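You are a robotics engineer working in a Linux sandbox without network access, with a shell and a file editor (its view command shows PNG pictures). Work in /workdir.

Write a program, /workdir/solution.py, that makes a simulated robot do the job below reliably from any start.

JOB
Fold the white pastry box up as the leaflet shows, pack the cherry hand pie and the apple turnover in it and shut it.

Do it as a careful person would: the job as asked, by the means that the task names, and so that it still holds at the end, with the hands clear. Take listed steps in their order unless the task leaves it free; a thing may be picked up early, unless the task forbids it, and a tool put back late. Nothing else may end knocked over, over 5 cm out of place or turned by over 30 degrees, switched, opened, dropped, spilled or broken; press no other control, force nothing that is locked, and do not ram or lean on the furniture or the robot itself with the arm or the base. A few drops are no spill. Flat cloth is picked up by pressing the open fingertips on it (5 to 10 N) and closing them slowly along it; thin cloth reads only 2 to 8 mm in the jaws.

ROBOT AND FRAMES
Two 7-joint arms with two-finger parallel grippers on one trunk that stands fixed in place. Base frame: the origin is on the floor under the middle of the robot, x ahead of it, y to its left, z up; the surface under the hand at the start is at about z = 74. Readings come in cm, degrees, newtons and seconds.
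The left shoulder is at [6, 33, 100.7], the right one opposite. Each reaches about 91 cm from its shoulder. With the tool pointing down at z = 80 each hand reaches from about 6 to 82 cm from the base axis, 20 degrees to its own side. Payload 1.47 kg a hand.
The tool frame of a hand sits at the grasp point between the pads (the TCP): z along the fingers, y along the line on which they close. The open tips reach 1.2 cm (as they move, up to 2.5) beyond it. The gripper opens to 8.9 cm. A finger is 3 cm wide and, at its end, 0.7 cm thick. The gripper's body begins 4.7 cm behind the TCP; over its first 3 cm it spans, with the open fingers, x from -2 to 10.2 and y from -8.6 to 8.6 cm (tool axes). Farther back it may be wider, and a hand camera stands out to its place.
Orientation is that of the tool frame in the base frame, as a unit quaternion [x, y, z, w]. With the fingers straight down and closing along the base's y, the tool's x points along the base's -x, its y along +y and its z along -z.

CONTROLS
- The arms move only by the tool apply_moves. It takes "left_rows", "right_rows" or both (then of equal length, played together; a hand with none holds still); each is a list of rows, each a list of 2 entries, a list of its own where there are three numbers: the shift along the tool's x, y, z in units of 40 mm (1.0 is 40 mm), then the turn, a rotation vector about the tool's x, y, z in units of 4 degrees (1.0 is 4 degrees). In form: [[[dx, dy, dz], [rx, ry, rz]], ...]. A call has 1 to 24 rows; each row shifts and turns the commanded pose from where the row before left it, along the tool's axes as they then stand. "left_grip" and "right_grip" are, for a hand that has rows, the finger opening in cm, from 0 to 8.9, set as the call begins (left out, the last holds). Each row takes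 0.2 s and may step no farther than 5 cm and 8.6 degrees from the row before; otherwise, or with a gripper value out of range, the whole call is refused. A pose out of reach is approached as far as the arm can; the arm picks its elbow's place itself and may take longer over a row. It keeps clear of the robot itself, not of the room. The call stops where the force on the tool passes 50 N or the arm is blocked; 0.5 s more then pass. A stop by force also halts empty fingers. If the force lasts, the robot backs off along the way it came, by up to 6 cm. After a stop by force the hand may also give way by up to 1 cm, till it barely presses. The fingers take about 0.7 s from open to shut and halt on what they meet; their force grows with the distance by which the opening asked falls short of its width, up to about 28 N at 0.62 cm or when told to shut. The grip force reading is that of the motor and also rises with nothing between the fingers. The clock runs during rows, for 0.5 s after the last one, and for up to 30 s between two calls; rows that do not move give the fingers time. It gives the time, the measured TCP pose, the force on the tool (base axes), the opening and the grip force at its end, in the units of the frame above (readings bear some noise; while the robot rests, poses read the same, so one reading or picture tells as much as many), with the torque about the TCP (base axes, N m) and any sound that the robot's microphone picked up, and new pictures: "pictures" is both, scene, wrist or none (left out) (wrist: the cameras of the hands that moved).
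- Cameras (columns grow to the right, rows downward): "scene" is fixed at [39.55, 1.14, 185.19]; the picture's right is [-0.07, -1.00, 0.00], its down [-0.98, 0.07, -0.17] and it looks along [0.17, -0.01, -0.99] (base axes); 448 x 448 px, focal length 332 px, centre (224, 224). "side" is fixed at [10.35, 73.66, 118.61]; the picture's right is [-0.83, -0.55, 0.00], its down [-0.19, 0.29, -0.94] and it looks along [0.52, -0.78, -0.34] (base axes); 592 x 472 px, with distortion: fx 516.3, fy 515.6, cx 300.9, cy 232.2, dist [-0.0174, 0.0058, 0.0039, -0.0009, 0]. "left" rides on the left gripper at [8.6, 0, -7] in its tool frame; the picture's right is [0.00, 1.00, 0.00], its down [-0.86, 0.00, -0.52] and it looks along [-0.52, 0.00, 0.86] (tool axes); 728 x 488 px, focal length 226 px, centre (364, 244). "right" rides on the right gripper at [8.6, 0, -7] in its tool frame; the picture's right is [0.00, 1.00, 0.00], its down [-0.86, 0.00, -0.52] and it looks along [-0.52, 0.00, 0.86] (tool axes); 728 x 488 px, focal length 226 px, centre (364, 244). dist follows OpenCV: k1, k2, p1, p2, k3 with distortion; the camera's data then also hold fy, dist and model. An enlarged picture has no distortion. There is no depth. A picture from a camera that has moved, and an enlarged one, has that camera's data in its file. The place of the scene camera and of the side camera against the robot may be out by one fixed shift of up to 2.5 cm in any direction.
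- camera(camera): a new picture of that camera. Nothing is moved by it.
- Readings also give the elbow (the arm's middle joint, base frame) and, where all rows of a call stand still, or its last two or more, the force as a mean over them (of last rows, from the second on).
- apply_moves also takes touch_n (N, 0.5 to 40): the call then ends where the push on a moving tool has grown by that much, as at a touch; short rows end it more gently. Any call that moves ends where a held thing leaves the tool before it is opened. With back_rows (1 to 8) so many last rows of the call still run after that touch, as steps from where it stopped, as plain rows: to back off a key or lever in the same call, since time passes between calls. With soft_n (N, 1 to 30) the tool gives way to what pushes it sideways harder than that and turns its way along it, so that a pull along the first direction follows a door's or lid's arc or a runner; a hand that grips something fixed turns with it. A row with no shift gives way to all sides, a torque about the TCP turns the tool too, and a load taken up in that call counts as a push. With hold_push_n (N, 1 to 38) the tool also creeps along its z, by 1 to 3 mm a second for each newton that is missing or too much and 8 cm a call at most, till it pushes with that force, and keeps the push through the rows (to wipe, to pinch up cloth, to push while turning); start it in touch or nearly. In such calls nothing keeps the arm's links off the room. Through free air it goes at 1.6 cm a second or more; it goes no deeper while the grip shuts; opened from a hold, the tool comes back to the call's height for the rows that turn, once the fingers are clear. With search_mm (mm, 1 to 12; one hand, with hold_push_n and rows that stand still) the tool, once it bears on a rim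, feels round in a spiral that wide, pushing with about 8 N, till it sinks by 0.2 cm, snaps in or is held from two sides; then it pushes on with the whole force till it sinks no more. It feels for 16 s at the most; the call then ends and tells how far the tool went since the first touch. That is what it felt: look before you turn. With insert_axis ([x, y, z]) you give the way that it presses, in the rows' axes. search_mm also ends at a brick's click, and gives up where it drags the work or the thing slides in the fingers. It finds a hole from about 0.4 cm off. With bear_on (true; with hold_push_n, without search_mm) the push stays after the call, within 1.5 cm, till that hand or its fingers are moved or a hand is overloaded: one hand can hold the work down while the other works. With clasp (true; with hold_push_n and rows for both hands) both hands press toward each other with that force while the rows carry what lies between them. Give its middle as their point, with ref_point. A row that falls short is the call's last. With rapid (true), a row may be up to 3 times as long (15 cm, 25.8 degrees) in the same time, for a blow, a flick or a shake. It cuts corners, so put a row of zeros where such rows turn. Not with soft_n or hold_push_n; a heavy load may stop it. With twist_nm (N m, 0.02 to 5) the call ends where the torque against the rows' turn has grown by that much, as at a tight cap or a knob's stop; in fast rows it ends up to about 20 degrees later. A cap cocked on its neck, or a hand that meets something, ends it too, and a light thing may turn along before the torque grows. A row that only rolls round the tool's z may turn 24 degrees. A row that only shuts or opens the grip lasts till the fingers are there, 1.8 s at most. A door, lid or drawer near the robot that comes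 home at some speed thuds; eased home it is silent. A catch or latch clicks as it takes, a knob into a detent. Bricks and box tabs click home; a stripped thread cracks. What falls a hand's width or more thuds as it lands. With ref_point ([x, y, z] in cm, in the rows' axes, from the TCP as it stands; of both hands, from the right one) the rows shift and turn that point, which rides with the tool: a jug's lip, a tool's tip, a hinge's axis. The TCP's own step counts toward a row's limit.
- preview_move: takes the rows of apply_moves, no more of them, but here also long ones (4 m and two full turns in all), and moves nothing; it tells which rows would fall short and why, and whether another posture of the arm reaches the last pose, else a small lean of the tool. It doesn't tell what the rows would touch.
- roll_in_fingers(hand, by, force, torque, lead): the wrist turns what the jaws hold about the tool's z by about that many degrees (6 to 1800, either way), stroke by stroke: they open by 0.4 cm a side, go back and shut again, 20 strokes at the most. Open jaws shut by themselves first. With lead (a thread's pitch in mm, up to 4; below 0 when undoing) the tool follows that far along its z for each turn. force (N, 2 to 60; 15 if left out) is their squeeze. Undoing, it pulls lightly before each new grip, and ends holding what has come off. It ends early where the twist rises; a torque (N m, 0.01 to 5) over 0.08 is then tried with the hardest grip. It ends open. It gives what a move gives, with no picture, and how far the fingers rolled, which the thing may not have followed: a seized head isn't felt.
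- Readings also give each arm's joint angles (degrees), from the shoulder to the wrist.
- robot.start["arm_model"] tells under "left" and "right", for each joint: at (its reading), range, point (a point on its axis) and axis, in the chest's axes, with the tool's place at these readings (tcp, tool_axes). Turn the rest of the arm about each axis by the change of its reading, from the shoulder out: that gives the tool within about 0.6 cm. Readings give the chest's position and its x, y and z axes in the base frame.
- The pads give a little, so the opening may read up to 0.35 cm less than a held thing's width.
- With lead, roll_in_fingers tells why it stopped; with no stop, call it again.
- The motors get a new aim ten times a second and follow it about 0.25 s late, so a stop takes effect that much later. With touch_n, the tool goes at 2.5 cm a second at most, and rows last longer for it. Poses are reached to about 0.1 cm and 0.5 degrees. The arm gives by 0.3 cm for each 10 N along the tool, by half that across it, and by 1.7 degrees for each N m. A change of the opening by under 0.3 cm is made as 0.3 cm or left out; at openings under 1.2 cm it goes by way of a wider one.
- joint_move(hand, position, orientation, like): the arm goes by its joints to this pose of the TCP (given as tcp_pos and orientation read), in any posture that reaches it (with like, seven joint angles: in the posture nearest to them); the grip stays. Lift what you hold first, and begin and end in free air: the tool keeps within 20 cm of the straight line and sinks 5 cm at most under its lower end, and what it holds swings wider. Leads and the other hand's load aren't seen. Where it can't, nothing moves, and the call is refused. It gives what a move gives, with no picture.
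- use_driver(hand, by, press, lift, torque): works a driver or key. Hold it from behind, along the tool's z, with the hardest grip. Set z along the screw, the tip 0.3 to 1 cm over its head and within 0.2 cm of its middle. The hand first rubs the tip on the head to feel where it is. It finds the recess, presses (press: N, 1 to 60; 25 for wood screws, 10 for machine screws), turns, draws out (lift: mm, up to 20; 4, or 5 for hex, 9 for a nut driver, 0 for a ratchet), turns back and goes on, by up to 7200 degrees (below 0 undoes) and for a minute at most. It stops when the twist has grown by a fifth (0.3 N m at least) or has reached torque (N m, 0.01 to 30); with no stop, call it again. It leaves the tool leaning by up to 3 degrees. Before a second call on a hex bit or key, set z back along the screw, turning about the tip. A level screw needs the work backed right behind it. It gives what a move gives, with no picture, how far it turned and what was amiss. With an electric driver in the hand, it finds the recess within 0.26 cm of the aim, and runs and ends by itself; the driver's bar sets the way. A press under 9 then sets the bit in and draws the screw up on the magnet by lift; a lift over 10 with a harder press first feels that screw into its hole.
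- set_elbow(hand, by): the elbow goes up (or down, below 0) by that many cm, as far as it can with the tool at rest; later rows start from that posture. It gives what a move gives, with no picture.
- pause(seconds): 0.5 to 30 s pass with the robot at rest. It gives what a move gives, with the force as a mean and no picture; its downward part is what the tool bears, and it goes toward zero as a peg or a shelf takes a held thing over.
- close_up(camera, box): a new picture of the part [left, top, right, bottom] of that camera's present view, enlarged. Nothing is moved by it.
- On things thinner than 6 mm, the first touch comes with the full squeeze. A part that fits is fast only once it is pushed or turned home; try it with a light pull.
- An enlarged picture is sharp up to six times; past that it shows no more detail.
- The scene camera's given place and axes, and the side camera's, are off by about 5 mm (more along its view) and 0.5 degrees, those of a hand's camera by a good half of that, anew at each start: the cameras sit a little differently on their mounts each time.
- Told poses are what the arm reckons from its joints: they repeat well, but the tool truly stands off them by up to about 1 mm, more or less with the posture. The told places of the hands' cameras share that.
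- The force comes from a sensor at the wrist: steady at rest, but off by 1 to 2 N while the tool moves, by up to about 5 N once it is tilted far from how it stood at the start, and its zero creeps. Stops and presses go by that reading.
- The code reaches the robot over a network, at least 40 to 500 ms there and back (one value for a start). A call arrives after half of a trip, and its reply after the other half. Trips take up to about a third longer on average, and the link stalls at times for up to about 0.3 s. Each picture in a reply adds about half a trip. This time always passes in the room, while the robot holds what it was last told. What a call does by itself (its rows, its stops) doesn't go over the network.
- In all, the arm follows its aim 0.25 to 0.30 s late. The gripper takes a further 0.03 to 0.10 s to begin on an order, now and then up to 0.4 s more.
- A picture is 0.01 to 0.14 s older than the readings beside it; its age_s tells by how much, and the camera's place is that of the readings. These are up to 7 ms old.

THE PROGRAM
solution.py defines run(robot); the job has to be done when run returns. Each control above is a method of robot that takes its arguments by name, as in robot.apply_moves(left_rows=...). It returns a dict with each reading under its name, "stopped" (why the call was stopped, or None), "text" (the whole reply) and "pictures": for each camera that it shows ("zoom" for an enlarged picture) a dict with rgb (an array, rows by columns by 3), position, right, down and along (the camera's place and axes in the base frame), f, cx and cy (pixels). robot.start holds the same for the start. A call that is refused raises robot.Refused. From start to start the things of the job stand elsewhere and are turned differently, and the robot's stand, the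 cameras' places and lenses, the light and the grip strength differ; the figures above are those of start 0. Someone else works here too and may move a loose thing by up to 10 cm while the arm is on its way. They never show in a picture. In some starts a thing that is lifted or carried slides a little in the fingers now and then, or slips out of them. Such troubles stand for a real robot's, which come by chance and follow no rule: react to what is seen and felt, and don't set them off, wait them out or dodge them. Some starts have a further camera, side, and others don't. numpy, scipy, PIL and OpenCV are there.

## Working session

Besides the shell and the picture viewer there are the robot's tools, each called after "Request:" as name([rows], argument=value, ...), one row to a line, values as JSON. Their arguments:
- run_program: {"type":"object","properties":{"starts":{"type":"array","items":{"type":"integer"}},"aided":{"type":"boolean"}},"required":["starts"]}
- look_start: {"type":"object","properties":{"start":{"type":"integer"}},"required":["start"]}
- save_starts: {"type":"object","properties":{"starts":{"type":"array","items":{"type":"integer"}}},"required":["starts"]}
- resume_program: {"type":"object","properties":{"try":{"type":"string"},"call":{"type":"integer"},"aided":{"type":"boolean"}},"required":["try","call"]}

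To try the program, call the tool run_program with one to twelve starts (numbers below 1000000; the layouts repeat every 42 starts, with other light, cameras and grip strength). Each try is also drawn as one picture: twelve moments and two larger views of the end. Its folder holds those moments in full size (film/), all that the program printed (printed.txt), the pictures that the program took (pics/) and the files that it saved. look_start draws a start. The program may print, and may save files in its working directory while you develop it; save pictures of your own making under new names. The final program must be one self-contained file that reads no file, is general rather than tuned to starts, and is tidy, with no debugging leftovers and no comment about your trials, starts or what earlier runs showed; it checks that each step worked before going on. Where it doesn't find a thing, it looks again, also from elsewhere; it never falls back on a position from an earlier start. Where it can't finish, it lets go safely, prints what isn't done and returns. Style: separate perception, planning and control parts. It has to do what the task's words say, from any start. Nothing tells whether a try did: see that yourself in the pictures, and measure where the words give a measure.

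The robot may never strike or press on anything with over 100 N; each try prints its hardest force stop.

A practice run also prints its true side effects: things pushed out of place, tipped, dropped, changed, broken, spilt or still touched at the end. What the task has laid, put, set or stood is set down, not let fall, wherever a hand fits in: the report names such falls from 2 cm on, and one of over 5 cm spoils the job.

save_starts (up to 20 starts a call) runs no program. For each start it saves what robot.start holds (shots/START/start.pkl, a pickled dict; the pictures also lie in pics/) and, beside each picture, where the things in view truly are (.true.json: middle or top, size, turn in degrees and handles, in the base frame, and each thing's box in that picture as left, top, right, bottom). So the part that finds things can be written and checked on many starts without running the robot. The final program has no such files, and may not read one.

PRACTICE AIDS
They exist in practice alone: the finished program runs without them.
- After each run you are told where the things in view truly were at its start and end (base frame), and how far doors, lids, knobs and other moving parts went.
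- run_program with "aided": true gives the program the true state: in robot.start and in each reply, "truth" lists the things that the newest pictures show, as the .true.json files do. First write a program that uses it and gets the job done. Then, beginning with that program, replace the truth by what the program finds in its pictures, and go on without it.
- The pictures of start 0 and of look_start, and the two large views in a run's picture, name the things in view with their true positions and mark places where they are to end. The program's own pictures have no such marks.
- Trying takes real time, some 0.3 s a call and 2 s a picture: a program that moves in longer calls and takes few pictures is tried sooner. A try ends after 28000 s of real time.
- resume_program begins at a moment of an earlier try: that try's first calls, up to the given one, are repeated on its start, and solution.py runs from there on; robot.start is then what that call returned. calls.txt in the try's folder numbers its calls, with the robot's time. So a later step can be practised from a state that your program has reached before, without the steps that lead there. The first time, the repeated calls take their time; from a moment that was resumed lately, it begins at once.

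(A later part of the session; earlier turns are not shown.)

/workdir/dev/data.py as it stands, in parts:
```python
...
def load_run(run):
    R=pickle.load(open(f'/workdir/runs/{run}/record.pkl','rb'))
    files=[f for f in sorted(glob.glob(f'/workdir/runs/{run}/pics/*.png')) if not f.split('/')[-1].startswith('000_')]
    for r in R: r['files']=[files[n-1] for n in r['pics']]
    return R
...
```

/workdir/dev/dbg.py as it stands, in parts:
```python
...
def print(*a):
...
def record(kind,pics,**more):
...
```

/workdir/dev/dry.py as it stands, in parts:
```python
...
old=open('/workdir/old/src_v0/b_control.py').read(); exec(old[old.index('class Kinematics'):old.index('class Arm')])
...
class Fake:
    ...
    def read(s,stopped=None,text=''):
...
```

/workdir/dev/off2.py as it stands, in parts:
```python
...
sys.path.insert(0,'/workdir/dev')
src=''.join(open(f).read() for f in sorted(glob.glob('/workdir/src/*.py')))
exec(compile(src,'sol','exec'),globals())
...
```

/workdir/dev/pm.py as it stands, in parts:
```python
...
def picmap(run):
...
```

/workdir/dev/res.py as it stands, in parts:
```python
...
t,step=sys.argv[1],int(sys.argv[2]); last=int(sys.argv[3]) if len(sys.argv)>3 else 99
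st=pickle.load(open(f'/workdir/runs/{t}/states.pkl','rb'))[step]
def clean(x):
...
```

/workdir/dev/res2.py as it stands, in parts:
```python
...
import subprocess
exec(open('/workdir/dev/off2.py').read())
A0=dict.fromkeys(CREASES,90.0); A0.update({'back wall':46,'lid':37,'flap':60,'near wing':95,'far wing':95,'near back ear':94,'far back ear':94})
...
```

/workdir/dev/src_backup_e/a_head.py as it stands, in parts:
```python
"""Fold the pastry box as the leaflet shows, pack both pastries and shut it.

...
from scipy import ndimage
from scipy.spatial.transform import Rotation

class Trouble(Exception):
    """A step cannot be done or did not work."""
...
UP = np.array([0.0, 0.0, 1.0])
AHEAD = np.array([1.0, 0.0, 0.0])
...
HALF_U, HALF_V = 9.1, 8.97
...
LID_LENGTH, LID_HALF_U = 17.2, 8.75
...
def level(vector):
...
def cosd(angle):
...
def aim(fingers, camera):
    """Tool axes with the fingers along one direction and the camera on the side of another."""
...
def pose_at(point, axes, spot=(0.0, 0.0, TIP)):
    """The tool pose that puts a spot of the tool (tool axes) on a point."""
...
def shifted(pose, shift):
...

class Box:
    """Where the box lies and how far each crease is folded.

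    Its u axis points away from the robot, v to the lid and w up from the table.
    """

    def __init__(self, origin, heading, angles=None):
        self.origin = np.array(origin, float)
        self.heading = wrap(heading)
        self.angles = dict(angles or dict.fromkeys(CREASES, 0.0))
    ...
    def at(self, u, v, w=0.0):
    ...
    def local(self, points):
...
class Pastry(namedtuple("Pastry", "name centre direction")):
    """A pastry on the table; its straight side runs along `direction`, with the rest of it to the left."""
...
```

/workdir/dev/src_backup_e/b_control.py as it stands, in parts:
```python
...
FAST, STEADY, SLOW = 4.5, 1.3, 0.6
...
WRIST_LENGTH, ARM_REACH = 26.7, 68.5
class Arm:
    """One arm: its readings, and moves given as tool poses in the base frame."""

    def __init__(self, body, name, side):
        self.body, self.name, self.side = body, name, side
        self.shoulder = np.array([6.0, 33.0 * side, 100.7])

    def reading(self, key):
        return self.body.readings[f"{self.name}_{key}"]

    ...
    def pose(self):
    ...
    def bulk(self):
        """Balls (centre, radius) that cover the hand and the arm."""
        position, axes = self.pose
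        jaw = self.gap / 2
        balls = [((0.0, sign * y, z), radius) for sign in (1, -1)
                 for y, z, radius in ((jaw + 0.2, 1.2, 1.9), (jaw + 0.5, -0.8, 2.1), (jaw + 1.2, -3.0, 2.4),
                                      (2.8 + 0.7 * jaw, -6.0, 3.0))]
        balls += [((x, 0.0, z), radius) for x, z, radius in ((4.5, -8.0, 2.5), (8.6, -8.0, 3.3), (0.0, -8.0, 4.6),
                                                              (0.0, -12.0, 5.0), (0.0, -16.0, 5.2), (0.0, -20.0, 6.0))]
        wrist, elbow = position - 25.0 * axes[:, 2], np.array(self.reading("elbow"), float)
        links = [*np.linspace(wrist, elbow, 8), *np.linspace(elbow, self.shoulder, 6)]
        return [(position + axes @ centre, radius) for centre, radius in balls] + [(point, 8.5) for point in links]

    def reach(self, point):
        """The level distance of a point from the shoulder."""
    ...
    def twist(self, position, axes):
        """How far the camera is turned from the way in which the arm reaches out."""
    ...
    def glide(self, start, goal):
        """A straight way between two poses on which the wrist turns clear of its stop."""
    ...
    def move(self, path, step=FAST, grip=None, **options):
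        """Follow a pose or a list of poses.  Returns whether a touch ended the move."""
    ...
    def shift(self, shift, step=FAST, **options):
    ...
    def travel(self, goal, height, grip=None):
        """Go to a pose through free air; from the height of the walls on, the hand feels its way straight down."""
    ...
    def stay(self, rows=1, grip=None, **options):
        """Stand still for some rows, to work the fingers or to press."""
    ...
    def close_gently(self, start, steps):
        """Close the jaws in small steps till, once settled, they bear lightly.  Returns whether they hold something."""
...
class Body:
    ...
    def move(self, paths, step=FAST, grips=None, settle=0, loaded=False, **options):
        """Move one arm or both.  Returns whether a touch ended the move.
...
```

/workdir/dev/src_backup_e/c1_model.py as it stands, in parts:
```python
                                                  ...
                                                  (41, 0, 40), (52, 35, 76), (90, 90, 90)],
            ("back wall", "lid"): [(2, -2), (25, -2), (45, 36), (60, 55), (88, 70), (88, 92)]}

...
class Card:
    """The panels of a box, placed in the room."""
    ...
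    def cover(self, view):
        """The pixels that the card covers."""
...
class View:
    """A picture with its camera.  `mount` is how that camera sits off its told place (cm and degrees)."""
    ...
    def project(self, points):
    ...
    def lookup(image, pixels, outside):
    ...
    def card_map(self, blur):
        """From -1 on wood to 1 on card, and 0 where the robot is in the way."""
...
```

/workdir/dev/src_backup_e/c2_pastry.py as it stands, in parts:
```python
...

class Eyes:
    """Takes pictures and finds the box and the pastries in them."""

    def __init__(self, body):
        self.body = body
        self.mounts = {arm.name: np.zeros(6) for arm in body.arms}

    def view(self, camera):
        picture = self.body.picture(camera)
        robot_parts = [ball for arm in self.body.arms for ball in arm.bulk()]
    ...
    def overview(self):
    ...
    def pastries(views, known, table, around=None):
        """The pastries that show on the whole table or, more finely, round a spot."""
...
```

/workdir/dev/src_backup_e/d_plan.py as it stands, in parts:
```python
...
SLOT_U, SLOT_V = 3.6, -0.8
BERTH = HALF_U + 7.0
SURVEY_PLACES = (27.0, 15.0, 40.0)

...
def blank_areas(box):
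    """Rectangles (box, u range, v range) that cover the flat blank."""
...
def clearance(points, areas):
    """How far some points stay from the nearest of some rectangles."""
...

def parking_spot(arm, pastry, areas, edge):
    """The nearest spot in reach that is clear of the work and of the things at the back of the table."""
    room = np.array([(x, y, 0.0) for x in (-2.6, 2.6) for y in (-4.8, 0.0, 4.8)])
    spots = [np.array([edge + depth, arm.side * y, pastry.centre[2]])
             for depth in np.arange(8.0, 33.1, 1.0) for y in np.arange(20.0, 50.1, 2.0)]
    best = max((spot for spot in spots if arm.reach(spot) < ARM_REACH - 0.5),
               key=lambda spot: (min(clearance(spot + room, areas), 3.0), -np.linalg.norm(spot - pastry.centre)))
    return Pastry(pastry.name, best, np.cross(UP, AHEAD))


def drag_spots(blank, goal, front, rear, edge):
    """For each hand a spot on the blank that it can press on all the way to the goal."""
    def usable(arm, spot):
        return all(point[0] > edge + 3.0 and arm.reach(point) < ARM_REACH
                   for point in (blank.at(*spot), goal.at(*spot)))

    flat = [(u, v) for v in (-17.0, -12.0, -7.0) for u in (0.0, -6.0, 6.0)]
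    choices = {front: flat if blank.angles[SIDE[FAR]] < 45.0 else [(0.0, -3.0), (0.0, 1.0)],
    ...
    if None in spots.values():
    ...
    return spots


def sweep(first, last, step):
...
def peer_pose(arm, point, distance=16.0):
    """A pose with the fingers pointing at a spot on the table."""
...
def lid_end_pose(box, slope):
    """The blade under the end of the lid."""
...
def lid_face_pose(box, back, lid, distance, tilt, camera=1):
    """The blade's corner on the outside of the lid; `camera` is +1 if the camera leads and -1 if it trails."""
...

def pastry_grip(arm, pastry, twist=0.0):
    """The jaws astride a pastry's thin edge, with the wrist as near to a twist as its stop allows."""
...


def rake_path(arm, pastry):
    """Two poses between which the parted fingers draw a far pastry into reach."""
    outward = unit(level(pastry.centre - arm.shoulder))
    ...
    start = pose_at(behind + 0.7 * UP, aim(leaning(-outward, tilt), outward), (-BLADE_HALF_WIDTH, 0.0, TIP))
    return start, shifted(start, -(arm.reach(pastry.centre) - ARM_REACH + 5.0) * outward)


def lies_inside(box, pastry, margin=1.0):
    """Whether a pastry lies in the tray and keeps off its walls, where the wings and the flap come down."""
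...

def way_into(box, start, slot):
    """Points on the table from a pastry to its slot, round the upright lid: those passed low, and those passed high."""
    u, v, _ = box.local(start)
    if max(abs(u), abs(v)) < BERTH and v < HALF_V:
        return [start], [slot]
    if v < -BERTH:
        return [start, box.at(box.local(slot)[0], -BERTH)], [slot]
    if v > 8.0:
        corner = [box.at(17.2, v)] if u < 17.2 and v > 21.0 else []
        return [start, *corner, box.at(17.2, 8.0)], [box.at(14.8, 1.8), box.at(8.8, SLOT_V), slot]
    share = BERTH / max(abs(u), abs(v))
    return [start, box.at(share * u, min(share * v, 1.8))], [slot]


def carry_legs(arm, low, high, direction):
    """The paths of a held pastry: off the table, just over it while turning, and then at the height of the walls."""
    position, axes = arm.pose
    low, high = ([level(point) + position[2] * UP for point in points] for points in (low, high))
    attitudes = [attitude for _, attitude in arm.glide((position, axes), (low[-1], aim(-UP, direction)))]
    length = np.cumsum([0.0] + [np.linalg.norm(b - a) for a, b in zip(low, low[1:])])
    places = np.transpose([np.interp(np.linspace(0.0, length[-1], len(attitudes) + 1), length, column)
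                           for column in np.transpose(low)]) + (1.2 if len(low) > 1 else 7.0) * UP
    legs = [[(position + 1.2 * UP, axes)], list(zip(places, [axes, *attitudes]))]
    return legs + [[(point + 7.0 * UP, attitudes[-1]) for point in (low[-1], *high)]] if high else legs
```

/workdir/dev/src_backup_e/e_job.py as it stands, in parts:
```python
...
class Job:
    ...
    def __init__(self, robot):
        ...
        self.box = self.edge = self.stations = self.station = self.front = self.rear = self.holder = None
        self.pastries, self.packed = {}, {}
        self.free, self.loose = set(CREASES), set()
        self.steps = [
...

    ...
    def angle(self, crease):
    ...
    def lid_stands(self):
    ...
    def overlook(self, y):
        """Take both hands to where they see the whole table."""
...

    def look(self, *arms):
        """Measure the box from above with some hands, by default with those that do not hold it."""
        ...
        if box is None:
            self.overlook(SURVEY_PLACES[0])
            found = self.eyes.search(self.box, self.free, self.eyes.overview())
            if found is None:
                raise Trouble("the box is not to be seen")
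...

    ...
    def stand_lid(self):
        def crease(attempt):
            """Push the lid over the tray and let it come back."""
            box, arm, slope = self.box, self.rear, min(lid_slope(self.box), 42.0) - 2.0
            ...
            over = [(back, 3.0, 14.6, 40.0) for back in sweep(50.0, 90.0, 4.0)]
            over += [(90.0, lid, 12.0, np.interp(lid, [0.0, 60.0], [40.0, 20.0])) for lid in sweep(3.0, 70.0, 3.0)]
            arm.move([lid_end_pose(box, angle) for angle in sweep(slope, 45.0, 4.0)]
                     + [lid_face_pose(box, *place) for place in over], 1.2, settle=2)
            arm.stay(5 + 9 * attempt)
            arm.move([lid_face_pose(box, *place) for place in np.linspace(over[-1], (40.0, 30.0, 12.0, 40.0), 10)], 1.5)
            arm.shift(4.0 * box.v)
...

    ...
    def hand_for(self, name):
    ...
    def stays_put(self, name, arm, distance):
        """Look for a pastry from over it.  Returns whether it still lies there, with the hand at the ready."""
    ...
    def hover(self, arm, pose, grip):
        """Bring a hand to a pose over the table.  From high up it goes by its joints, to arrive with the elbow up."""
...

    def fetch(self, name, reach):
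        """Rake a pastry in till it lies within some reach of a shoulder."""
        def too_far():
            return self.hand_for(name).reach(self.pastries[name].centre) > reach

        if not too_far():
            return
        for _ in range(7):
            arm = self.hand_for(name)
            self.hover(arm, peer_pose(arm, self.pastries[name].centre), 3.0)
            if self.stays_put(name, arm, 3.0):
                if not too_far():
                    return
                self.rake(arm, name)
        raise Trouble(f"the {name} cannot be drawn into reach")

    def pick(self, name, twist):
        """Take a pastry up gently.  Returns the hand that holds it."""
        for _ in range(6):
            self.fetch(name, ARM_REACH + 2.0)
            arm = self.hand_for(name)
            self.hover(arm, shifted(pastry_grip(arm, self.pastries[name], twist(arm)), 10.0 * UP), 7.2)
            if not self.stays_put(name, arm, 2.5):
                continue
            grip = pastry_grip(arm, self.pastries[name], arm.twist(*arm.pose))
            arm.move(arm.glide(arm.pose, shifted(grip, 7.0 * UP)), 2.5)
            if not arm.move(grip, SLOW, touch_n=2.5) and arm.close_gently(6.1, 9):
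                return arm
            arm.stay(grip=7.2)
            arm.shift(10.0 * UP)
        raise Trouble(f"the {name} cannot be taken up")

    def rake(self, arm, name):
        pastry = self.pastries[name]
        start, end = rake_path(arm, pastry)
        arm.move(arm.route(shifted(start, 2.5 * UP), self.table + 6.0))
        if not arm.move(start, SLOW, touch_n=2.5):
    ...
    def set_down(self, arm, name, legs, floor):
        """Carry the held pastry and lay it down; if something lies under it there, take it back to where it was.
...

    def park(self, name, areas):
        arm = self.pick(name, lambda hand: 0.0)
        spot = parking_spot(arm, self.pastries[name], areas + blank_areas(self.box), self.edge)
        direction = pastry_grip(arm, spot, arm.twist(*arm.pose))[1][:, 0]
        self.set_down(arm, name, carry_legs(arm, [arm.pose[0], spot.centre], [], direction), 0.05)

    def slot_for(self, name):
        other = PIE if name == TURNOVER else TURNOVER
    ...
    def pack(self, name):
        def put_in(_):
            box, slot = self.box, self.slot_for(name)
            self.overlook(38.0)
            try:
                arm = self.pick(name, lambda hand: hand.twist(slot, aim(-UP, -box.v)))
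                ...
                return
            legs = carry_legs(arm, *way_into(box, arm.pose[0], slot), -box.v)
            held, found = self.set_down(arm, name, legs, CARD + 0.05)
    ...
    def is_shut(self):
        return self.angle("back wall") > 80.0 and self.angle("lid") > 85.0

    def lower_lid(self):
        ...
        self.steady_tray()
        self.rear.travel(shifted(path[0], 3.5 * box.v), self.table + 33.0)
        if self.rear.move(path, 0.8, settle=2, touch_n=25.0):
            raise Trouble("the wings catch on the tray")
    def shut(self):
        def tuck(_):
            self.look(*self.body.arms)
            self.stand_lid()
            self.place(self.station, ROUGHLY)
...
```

View /tmp/o.png

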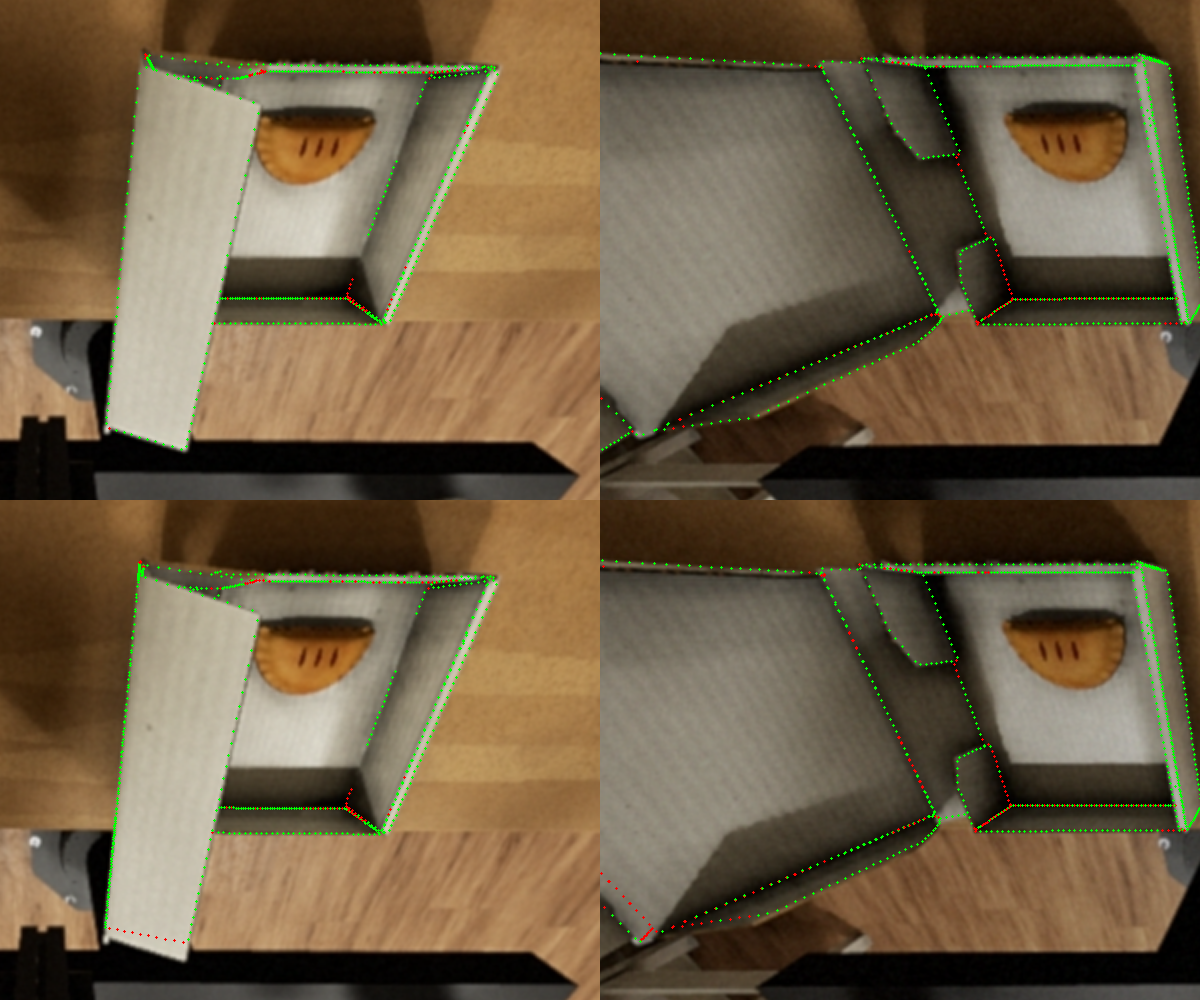

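```bash
cd /workdir; python3 - <<'EOF'
import pickle
st=pickle.load(open('shots/4/start.pkl','rb'))
am=st['arm_model']['left']
print([ (j['range']) for j in (am['joints'] if isinstance(am,dict) and 'joints' in am else am)] if not isinstance(am,str) else am)
EOF
python3 - <<'EOF'
import re
def sub(path,old,new):
    p='/workdir/src/'+path; s=open(p).read(); assert s.count(old)==1,(path,old[:50],s.count(old)); open(p,'w').write(s.replace(old,new))
sub('a_head.py','from scipy.spatial.transform import Rotation','from scipy.spatial.distance import cdist\nfrom scipy.spatial.transform import Rotation')
sub('a_head.py','''class Box:
''','''def hand_bulk(pose, gap):
    """Balls (centre, radius) that cover a hand."""
    position, axes = pose
    jaw = gap / 2
    balls = [((0.0, sign * y, z), radius) for sign in (1, -1)
             for y, z, radius in ((jaw + 0.2, 1.2, 1.9), (jaw + 0.5, -0.8, 2.1), (jaw + 1.2, -3.0, 2.4),
                                  (2.8 + 0.7 * jaw, -6.0, 3.0))]
    balls += [((x, 0.0, z), radius) for x, z, radius in ((4.5, -8.0, 2.5), (8.6, -8.0, 3.3), (0.0, -8.0, 4.6),
                                                          (0.0, -12.0, 5.0), (0.0, -16.0, 5.2), (0.0, -20.0, 6.0))]
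    return [(position + axes @ centre, radius) for centre, radius in balls]


class Box:
''')
s=open('/workdir/src/b_control.py').read()
a=s.index('        jaw = self.gap / 2\n'); b=s.index('        wrist, elbow = position')
s=s[:a]+s[b:]
s=s.replace('return [(position + axes @ centre, radius) for centre, radius in balls] + [(point, 8.5) for point in links]','return hand_bulk(self.pose, self.gap) + [(point, 8.5) for point in links]')
open('/workdir/src/b_control.py','w').write(s)
sub('c1_model.py','''("back wall", "lid"): [(2, -2), (25, -2), (45, 36), (60, 55), (88, 70), (88, 92)]}''','''("back wall", "lid"): [(2, -2), (25, -2), (5, 25), (22, 38), (45, 36), (60, 55), (88, 70), (88, 92)]}''')
sub('c2_pastry.py','''class Eyes:
    """Takes pictures and finds the box and the pastries in them."""''','''def find_standing(views, box, edge):
    """Points at the back of the table that pale things such as the leaflet cover in every view."""
    x, y = np.arange(edge + 28.0, edge + 62.0), np.arange(-65.0, 66.0)
    grid = np.stack(np.broadcast_arrays(x[:, None], y, box.origin[2]), axis=-1)
    covered, bare = np.zeros((2, len(x), len(y)), bool)
    for view in views:
        pixels, _ = view.project(grid)
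        by_box = cv2.dilate(Card(box).cover(view), np.ones((9, 9), np.uint8)) > 0
        seen = ~view.lookup(view.hidden | by_box, pixels, True)
        pale = ndimage.binary_closing(view.lookup(view.card_map(0.7), pixels, 0.0) > 0.0, np.ones((3, 3)))
        covered |= seen & pale
        bare |= seen & ~pale
    return grid[ndimage.binary_opening(covered & ~bare, np.ones((3, 3)))]


class Eyes:
    """Takes pictures and finds the box and the pastries in them."""''')
EOF
cat > /tmp/a.py <<'EOF'
exec(open('/workdir/dev/off2.py').read())
import pickle,re
def rect(v,x0=20,x1=105,y0=-70,y1=70,s=2.8,z=74.0):
    xs=np.arange(x1,x0,-1/s); ys=np.arange(y1,y0,-1/s)
    px,_=v.project(np.stack(np.broadcast_arrays(xs[:,None],ys[None],z),-1))
    return cv2.remap(np.clip(v.rgb[...,::-1],0,255).astype('u1'),px.astype('f4'),None,cv2.INTER_LINEAR)
def full_views(rec,run):
    rd=rec['readings']; out=[]
    class Bd: readings=rd
    parts=[b for n,sd in(('left',1),('right',-1)) for b in Arm(Bd,n,sd).bulk()]
    P=picmap(run)
    for n in rec['pics']:
        p=P[n-1][2]; j=json.load(open(p[:-4]+'.json')); cam=p.split('_')[-1][:-4]
        out.append(View(cam,dict(j,rgb=cv2.imread(p)[...,::-1].copy()),parts,np.array(rec['mounts'].get(cam,np.zeros(6)))))
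    return out
tiles=[]
for d in sorted(glob.glob('/workdir/runs/067_*'))+sorted(glob.glob('/workdir/runs/063_*'))[1:]+sorted(glob.glob('/workdir/runs/060_*'))[:3]:
    run=os.path.basename(d); R=pickle.load(open(d+'/record.pkl','rb')); S=pickle.load(open(d+'/states.pkl','rb')); edge=S[1]['edge']
    recs=[(i,r) for i,r in enumerate(R) if r['kind']=='pastries' and r['around'] is None]
    i,r=recs[int(sys.argv[1])]; m=[q for q in R[:i] if q.get('got')][-1]; box=Box(*m['got'])
    V=full_views(r,run); P=find_standing(V,box,edge); t=rect(V[-1])
    for x,y,_ in P: cv2.circle(t,(int((70-y)*2.8),int((105-x)*2.8)),0,(255,0,0),1)
    mid=P[np.abs(P[:,1])<15]
    cv2.putText(t,f'{run} e{edge:.0f} +{mid[:,0].min()-edge:.0f}',(40,230),0,0.5,(0,255,255),1); tiles.append(t)
cv2.imwrite('/tmp/fl.png',np.vstack([np.hstack(tiles[i:i+4]) for i in range(0,len(tiles),4)]))
EOF
python3 /tmp/a.py 1
```

```text
Traceback (most recent call last):
  File "<stdin>", line 4, in <module>
TypeError: string indices must be integers, not 'str'
```

View /tmp/fl.png

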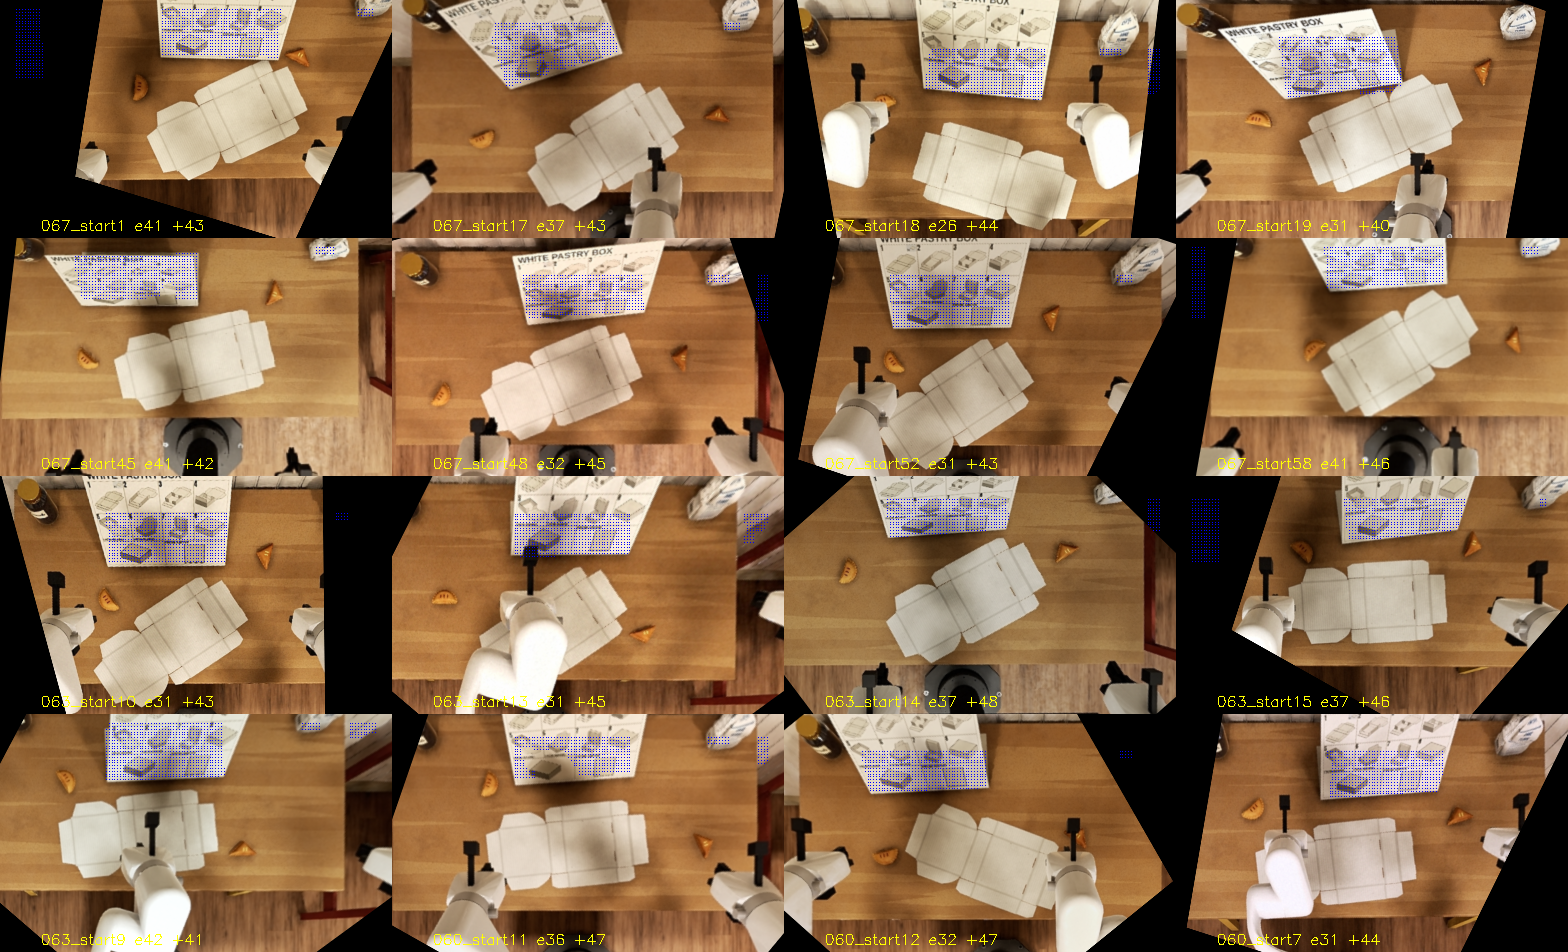

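```bash
cd /workdir; python3 - <<'EOF'
import pickle
st=pickle.load(open('shots/4/start.pkl','rb'))
print(str(st['arm_model']['left'])[-900:])
EOF
python3 - <<'EOF'
def sub(path,old,new):
    p='/workdir/src/'+path; s=open(p).read(); assert s.count(old)==1,(path,old[:50],s.count(old)); open(p,'w').write(s.replace(old,new))
sub('c2_pastry.py','view.lookup(view.card_map(0.7), pixels, 0.0) > 0.0','view.lookup(view.card_map(0.7), pixels, 0.0) > -0.7')
EOF
sed -i 's/i,r=recs\[int(sys.argv\[1\])\]/i,r=recs[min(int(sys.argv[1]),len(recs)-1)]/' /tmp/a.py; python3 /tmp/a.py 9
```

```text
{'at': [-31.6, -15.95, -17.18, 120.78, -4.79, 74.7, 133.17], 'range': [[-175.0, 175.0], [-116.0, 118.0], [-175.0, 175.0], [-3.0, 181.0], [-175.0, 175.0], [-95.0, 178.0], [-175.0, 175.0]], 'point': [[6.0, 33.0, 0.0], [6.0, 33.0, 0.0], [-0.86, 28.78, 28.17], [2.44, 32.63, 29.55], [25.94, 58.67, 27.86], [25.94, 58.67, 27.86], [31.12, 64.19, 18.14]], 'axis': [[0.0, 0.0, -1.0], [-0.524, 0.8517, 0.0], [0.234, 0.144, -0.9615], [-0.7425, 0.6649, -0.0812], [-0.659, -0.7034, 0.2665], [-0.7299, 0.6836, -0.0007], [0.0014, 0.0025, 1.0]], 'slides': [False, False, False, False, False, False, False], 'tcp': [31.1, 64.15, 3.16], 'tool_axes': [[-1.0, -0.0008, 0.0014], [-0.0008, 1.0, -0.0025], [-0.0014, -0.0025, -1.0]]}
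```

View /tmp/fl.png

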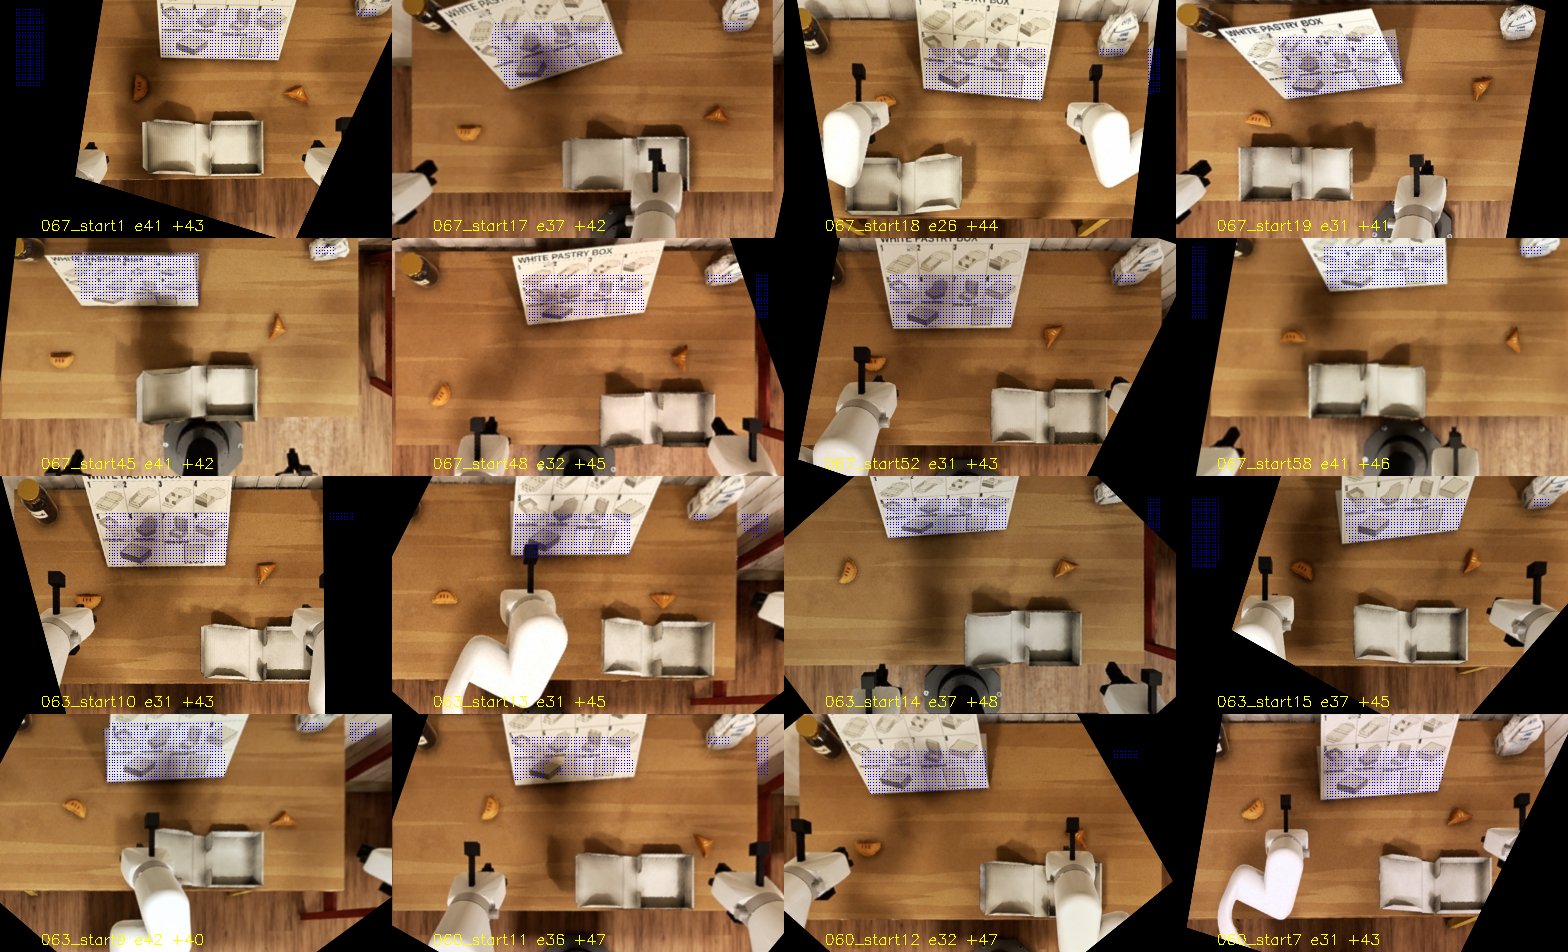

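```bash
cd /workdir; python3 - <<'EOF'
def sub(path,old,new):
    p='/workdir/src/'+path; s=open(p).read(); assert s.count(old)==1,(path,old[:60],s.count(old)); open(p,'w').write(s.replace(old,new))
def between(path,a,b,new):
    p='/workdir/src/'+path; s=open(p).read(); i=s.index(a); j=s.index(b,i) if b else len(s); open(p,'w').write(s[:i]+new+s[j:])
sub('c2_pastry.py','''    return grid[ndimage.binary_opening(covered & ~bare, np.ones((3, 3)))]''',
'''    return grid[ndimage.binary_dilation(ndimage.binary_opening(covered & ~bare, np.ones((3, 3))))]''')
sub('c2_pastry.py','''    grid = np.stack(np.broadcast_arrays(x[:, None], y, box.origin[2]), axis=-1)
    covered, bare''','''    grid = np.stack(np.broadcast_arrays(x[:, None], y, box.origin[2]), axis=-1)
    covered, bare''')
# planning
sub('d_plan.py','''BERTH = HALF_U + 7.0
''','''BERTH, LANE = HALF_U + 7.0, HALF_U + 8.1
PASTRY_GAP = 7.2
''')
between('d_plan.py','def parking_spot(','def drag_spots(','''def lid_footprint(box):
    """Points on the table under the upright lid."""
    return np.array([box.at(u, v) for u in sweep(-LID_HALF_U, LID_HALF_U, 2.0) for v in sweep(HALF_V, 17.0, 2.0)])


def distances(points, obstacles):
    """For each of some points, how far the nearest obstacle is as seen from above."""
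    return cdist(np.array(points)[:, :2], obstacles[:, :2]).min(axis=1, initial=100.0)


def crowding(pose, gap, obstacles):
    """How much a hand lacks of staying a centimetre off some obstacles."""
    centres, radii = zip(*hand_bulk(pose, gap))
    return max(0.0, 1.0 - (distances(centres, obstacles) - radii).min())


def parking_spot(arm, pastry, areas, edge, obstacles):
    """The nearest spot in reach that is clear of the work and of the things at the back of the table."""
    def room(spot):
        return min(clearance(spot + outline, areas), distances([spot], obstacles)[0] - 10.0, 3.0)

    outline = np.array([(x, y, 0.0) for x in (-2.6, 2.6) for y in (-4.8, 0.0, 4.8)])
    spots = [np.array([edge + depth, arm.side * y, pastry.centre[2]])
             for depth in np.arange(8.0, 33.1, 1.0) for y in np.arange(20.0, 50.1, 2.0)]
    best = max((spot for spot in spots if arm.reach(spot) < ARM_REACH - 0.5),
               key=lambda spot: (room(spot), -np.linalg.norm(spot - pastry.centre)))
    return Pastry(pastry.name, best, np.cross(UP, AHEAD))


''')
between('d_plan.py','def pastry_grip(','def rake_path(','''def pastry_grip(arm, pastry, obstacles, twist=0.0):
    """The jaws astride a pastry's thin edge, with the wrist as near to a twist as its stop and some obstacles allow."""
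    def cost(pose):
        hindrance = crowding(pose, PASTRY_GAP, obstacles) + max(0.0, abs(arm.twist(*pose)) - 155.0)
        return abs(arm.twist(*pose) - np.clip(twist, -55.0, 55.0)) + 100.0 * hindrance

    return min((pose_at(pastry.centre - 0.05 * UP, aim(-UP, sign * pastry.direction)) for sign in (1, -1)), key=cost)


''')
sub('d_plan.py','''draw a far pastry into reach."""''','''draw a pastry in."""''')
sub('d_plan.py','''shifted(start, -(arm.reach(pastry.centre) - ARM_REACH + 5.0) * outward)''','''shifted(start, -max(arm.reach(pastry.centre) - ARM_REACH + 5.0, 6.0) * outward)''')
between('d_plan.py','def way_into(',None,'''def way_into(box, start, slot):
    """Points on the table from a pastry to its slot, round the upright lid: those passed low, and those passed high.

    From the back of the table the way first leads straight in, to a lane beside the box.
    """
    u, v, _ = box.local(start)
    if max(abs(u), abs(v)) < BERTH and v < HALF_V:
        return [start], [slot]
    if v < -BERTH:
        return [start, box.at(min(u, LANE), v), box.at(box.local(slot)[0], -BERTH)], [slot]
    if v > 8.0:
        corner = [box.at(LANE, v)] if u > LANE or v > 21.0 else []
        return [start, *corner, box.at(LANE, 8.0)], [box.at(14.8, 1.8), box.at(8.8, SLOT_V), slot]
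    share = BERTH / max(abs(u), abs(v))
    return [start, box.at(share * u, min(share * v, 1.8))], [slot]


def carry_legs(arm, low, high, direction, obstacles):
    """The paths of a held pastry: off the table, just over it, and then at the height of the walls.

    The hand turns its camera to a direction at the first place that has room for it.
    """
    def turning_at(index):
        spin = arm.glide((places[index], axes), (places[index], final))
        return [*((place, axes) for place in places[:index + 1]), *spin, *((place, final) for place in places[index:])]

    (position, axes), final = arm.pose, aim(-UP, direction)
    low, high = ([level(point) + position[2] * UP for point in points] for points in (low, high))
    places = [low[0], *(a + share * (b - a) for a, b in zip(low, low[1:])
                        for share in sweep(0.0, 1.0, 4.0 / (np.linalg.norm(b - a) + 0.01))[1:])]
    places = np.array(places) + (1.2 if len(low) > 1 else 7.0) * UP
    way = min(map(turning_at, range(len(places))),
              key=lambda poses: round(sum(crowding(pose, arm.gap, obstacles) ** 2 for pose in poses), 1))
    legs = [[(position + 1.2 * UP, axes)], way]
    return legs + [[(point + 7.0 * UP, final) for point in (low[-1], *high)]] if high else legs


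''')
# job
J='e_job.py'
sub(J,'''        self.pastries, self.packed = {}, {}
''','''        self.pastries, self.packed, self.standing = {}, {}, np.zeros((0, 3))
''')
sub(J,'''    def look(self, *arms):''','''    def take_stock(self, y):
        """Look at the whole table and note what stands at its back.  Gives the views."""
        self.overlook(y)
        views = self.eyes.overview()
        self.standing = find_standing(views, self.box, self.edge)
        return views

    def obstacles(self):
        return np.concatenate([self.standing, lid_footprint(self.box)]) if self.lid_stands() else self.standing

    def look(self, *arms):''')
sub(J,'''        self.overlook(SURVEY_PLACES[0])
        self.pastries.update(self.eyes.pastries(self.eyes.overview(), self.pastries, self.table))
''','''        self.pastries.update(self.eyes.pastries(self.take_stock(SURVEY_PLACES[0]), self.pastries, self.table))
''')
sub(J,'''            over += [(90.0, lid, 12.0, np.interp(lid, [0.0, 60.0], [40.0, 20.0])) for lid in sweep(3.0, 70.0, 3.0)]
            arm.move([lid_end_pose(box, angle) for angle in sweep(slope, 45.0, 4.0)]
                     + [lid_face_pose(box, *place) for place in over], 1.2, settle=2)
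            arm.stay(5 + 9 * attempt)
''','''            if self.angle("back wall") > self.angle("lid"):
                over += [(90.0, lid, 12.0, np.interp(lid, [0.0, 60.0], [40.0, 20.0])) for lid in sweep(3.0, 70.0, 3.0)]
            path = [lid_end_pose(box, angle) for angle in sweep(slope, 45.0, 4.0)]
            if arm.move(path + [lid_face_pose(box, *place) for place in over], 1.2, settle=2, touch_n=25.0):
                raise Trouble("the wings catch on the tray")
            arm.stay(5 + 9 * attempt)
''')
sub(J,'''            """Push the lid over the tray and let it come back."""''','''            """Push the lid upright and, unless the back wall lags behind, on over the tray; then let it come back."""''')
between(J,'    def fetch(self, name, reach):','    def rake(self, arm, name):','''    def fetch(self, name, reach):
        """Rake a pastry in till it lies within some reach of a shoulder, with room round it for the hand."""
        def at_hand():
            hand, pastry = self.hand_for(name), self.pastries[name]
            return (hand.reach(pastry.centre) <= reach
                    and crowding(pastry_grip(hand, pastry, self.standing), PASTRY_GAP, self.standing) < 2.0)

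        if at_hand():
            return
        for _ in range(7):
            arm = self.hand_for(name)
            self.hover(arm, peer_pose(arm, self.pastries[name].centre), 3.0)
            if self.stays_put(name, arm, 3.0):
                if at_hand():
                    return
                self.rake(arm, name)
        raise Trouble(f"the {name} cannot be drawn into reach")

    def pick(self, name, twist):
        """Take a pastry up gently.  Returns the hand that holds it."""
        for _ in range(6):
            self.fetch(name, ARM_REACH + 2.0)
            arm = self.hand_for(name)
            grip = pastry_grip(arm, self.pastries[name], self.obstacles(), twist(arm))
            self.hover(arm, shifted(grip, 10.0 * UP), PASTRY_GAP)
            if not self.stays_put(name, arm, 2.5):
                continue
            grip = pastry_grip(arm, self.pastries[name], self.obstacles(), arm.twist(*arm.pose))
            arm.move(arm.glide(arm.pose, shifted(grip, 7.0 * UP)), 2.5)
            if not arm.move(grip, SLOW, touch_n=2.5) and arm.close_gently(6.1, 9):
                return arm
            arm.stay(grip=PASTRY_GAP)
            arm.shift(10.0 * UP)
        raise Trouble(f"the {name} cannot be taken up")

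''')
between(J,'    def park(self, name, areas):','    def slot_for(','''    def park(self, name, areas):
        arm, obstacles = self.pick(name, lambda hand: 0.0), self.obstacles()
        spot = parking_spot(arm, self.pastries[name], areas + blank_areas(self.box), self.edge, obstacles)
        direction = pastry_grip(arm, spot, obstacles, arm.twist(*arm.pose))[1][:, 0]
        self.set_down(arm, name, carry_legs(arm, [arm.pose[0], spot.centre], [], direction, obstacles), 0.05)

''')
sub(J,'''            self.overlook(38.0)
            try:''','''            self.take_stock(38.0)
            try:''')
sub(J,'''*way_into(box, arm.pose[0], slot), -box.v)''','''*way_into(box, arm.pose[0], slot), -box.v, self.obstacles())''')
sub(J,'''        return self.angle("back wall") > 80.0 and self.angle("lid") > 85.0
''','''        """Whether the lid lies on the walls and no pastry shows under it."""
        if self.angle("back wall") < 80.0 or self.angle("lid") < 85.0:
            return False
        found = self.eyes.pastries([self.eyes.view(self.front.name)], self.pastries, self.table, self.box.origin)
        return not any(lies_inside(self.box, pastry, -0.3) for pastry in found.values())
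''')
sub(J,'''        self.rear.travel(shifted(path[0], 3.5 * box.v), self.table + 33.0)
''','''        overhang = LID_LENGTH * max(0.0, cosd(back + lid))
        self.rear.travel(shifted(path[0], (overhang + 3.5) * box.v), self.table + 33.0)
''')
sub(J,'''        def tuck(_):
            self.look(*self.body.arms)
''','''        def tuck(attempt):
            if attempt:
                self.loose.update(self.free)
            self.look(*self.body.arms)
''')
EOF
cat src/*.py > /tmp/s.py; python3 -m py_compile /tmp/s.py; awk 'length>120{print FILENAME": "FNR": "length}' src/*.py; tail -c 300 src/d_plan.py | cat -A | tail -5; head -4 src/e_job.py; sed -n 1,40p dev/dry.py
```

```text
              key=lambda poses: round(sum(crowding(pose, arm.gap, obstacles) ** 2 for pose in poses), 1))$
    legs = [[(position + 1.2 * UP, axes)], way]$
    return legs + [[(point + 7.0 * UP, final) for point in (low[-1], *high)]] if high else legs$
$
$
# ======================================================================
# The job
# ======================================================================

"""Dry run: a fake robot that follows rows exactly and checks every pose against the arm model."""
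import sys, glob, pickle, re
src=''.join(open(f).read() for f in sorted(glob.glob('/workdir/src/*.py')))
exec(src)
old=open('/workdir/old/src_v0/b_control.py').read(); exec(old[old.index('class Kinematics'):old.index('class Arm')])
np.set_printoptions(precision=0, suppress=True, linewidth=200)
st=pickle.load(open('/workdir/shots/4/start.pkl','rb'))
KIN={h:Kinematics(st['arm_model'][h],np.array(st['chest position'])) for h in ('left','right')}
class Fake:
    class Refused(Exception): pass
    def __init__(s,edge):
        s.edge=edge; s.t=0; s.calls=0; s.step=''; s.bad={}; s.pics=0; s.force=0
        s.pose={h:(np.array([42,20.0*k,104]),aim(-UP,-AHEAD)) for h,k in (('left',1),('right',-1))}; s.gap={'left':8.9,'right':8.9}; s.q={h:KIN[h].solve(s.pose[h]) for h in KIN}
        s.start=s.read()
    def read(s,stopped=None,text=''):
        r={'stopped':stopped,'text':text,'clock':s.t}
        for h in KIN:
            r.update({h+'_tcp_pos':s.pose[h][0],h+'_orientation':Rotation.from_matrix(s.pose[h][1]).as_quat(),h+'_ft_force':[0,0,0],h+'_finger_gap':s.gap[h],h+'_grasp_force':2.0 if 3.5<s.gap[h]<4.7 else 0,h+'_joint angles':s.q[h]})
        return r
    def flag(s,h,what): s.bad.setdefault((s.step,h,what),[]).append(np.round(np.r_[s.pose[h][0],s.q[h][3],s.q[h][6]]))
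    def balls(s,h):
        p,R=s.pose[h]; g=s.gap[h]/2
        L=[((0,k*g,1),1.6) for k in (-1,1)]+[((0,k*(g+0.8),-2.5),2.0) for k in (-1,1)]+[((0,k*(1.8+g*0.6),-6.7),2.8) for k in (-1,1)]+[((4,0,-7.5),3.0),((8,0,-7.5),2.8),((0,0,-11),4.0),((0,0,-16),4.0),((0,0,-21),4.5)]
        B=[(p+R@np.array(c),r) for c,r in L]
        P=KIN[h].forward(s.q[h])[2]; el,wr=P[3],P[4]
        B+=[(wr+(el-wr)*k,5.0) for k in np.linspace(0,1,7)]
        return np.array([b[0] for b in B]),np.array([b[1] for b in B])
    def clear(s):
        (a,ra),(b,rb)=s.balls('left'),s.balls('right')
        d=(np.linalg.norm(a[:,None]-b[None],axis=2)-ra[:,None]-rb[None]).min()
        if d<2.0 and JOB.box and JOB.front: s.bad.setdefault((s.step,'both','close'),[]).append(np.round(np.r_[JOB.box.local(JOB.front.tip),d,s.calls,JOB.box.local(JOB.rear.tip)]))
    def apply_moves(s,**a):
        s.calls+=1; n=0; stop=None
        for h in KIN:
            if h+'_grip' in a: s.gap[h]=a[h+'_grip']
            n=max(n,len(a.get(h+'_rows',[]))); assert n<=24
        for i in range(n):
            if stop: break
            if i%2==0 and i: s.clear()
            for h in KIN:
```

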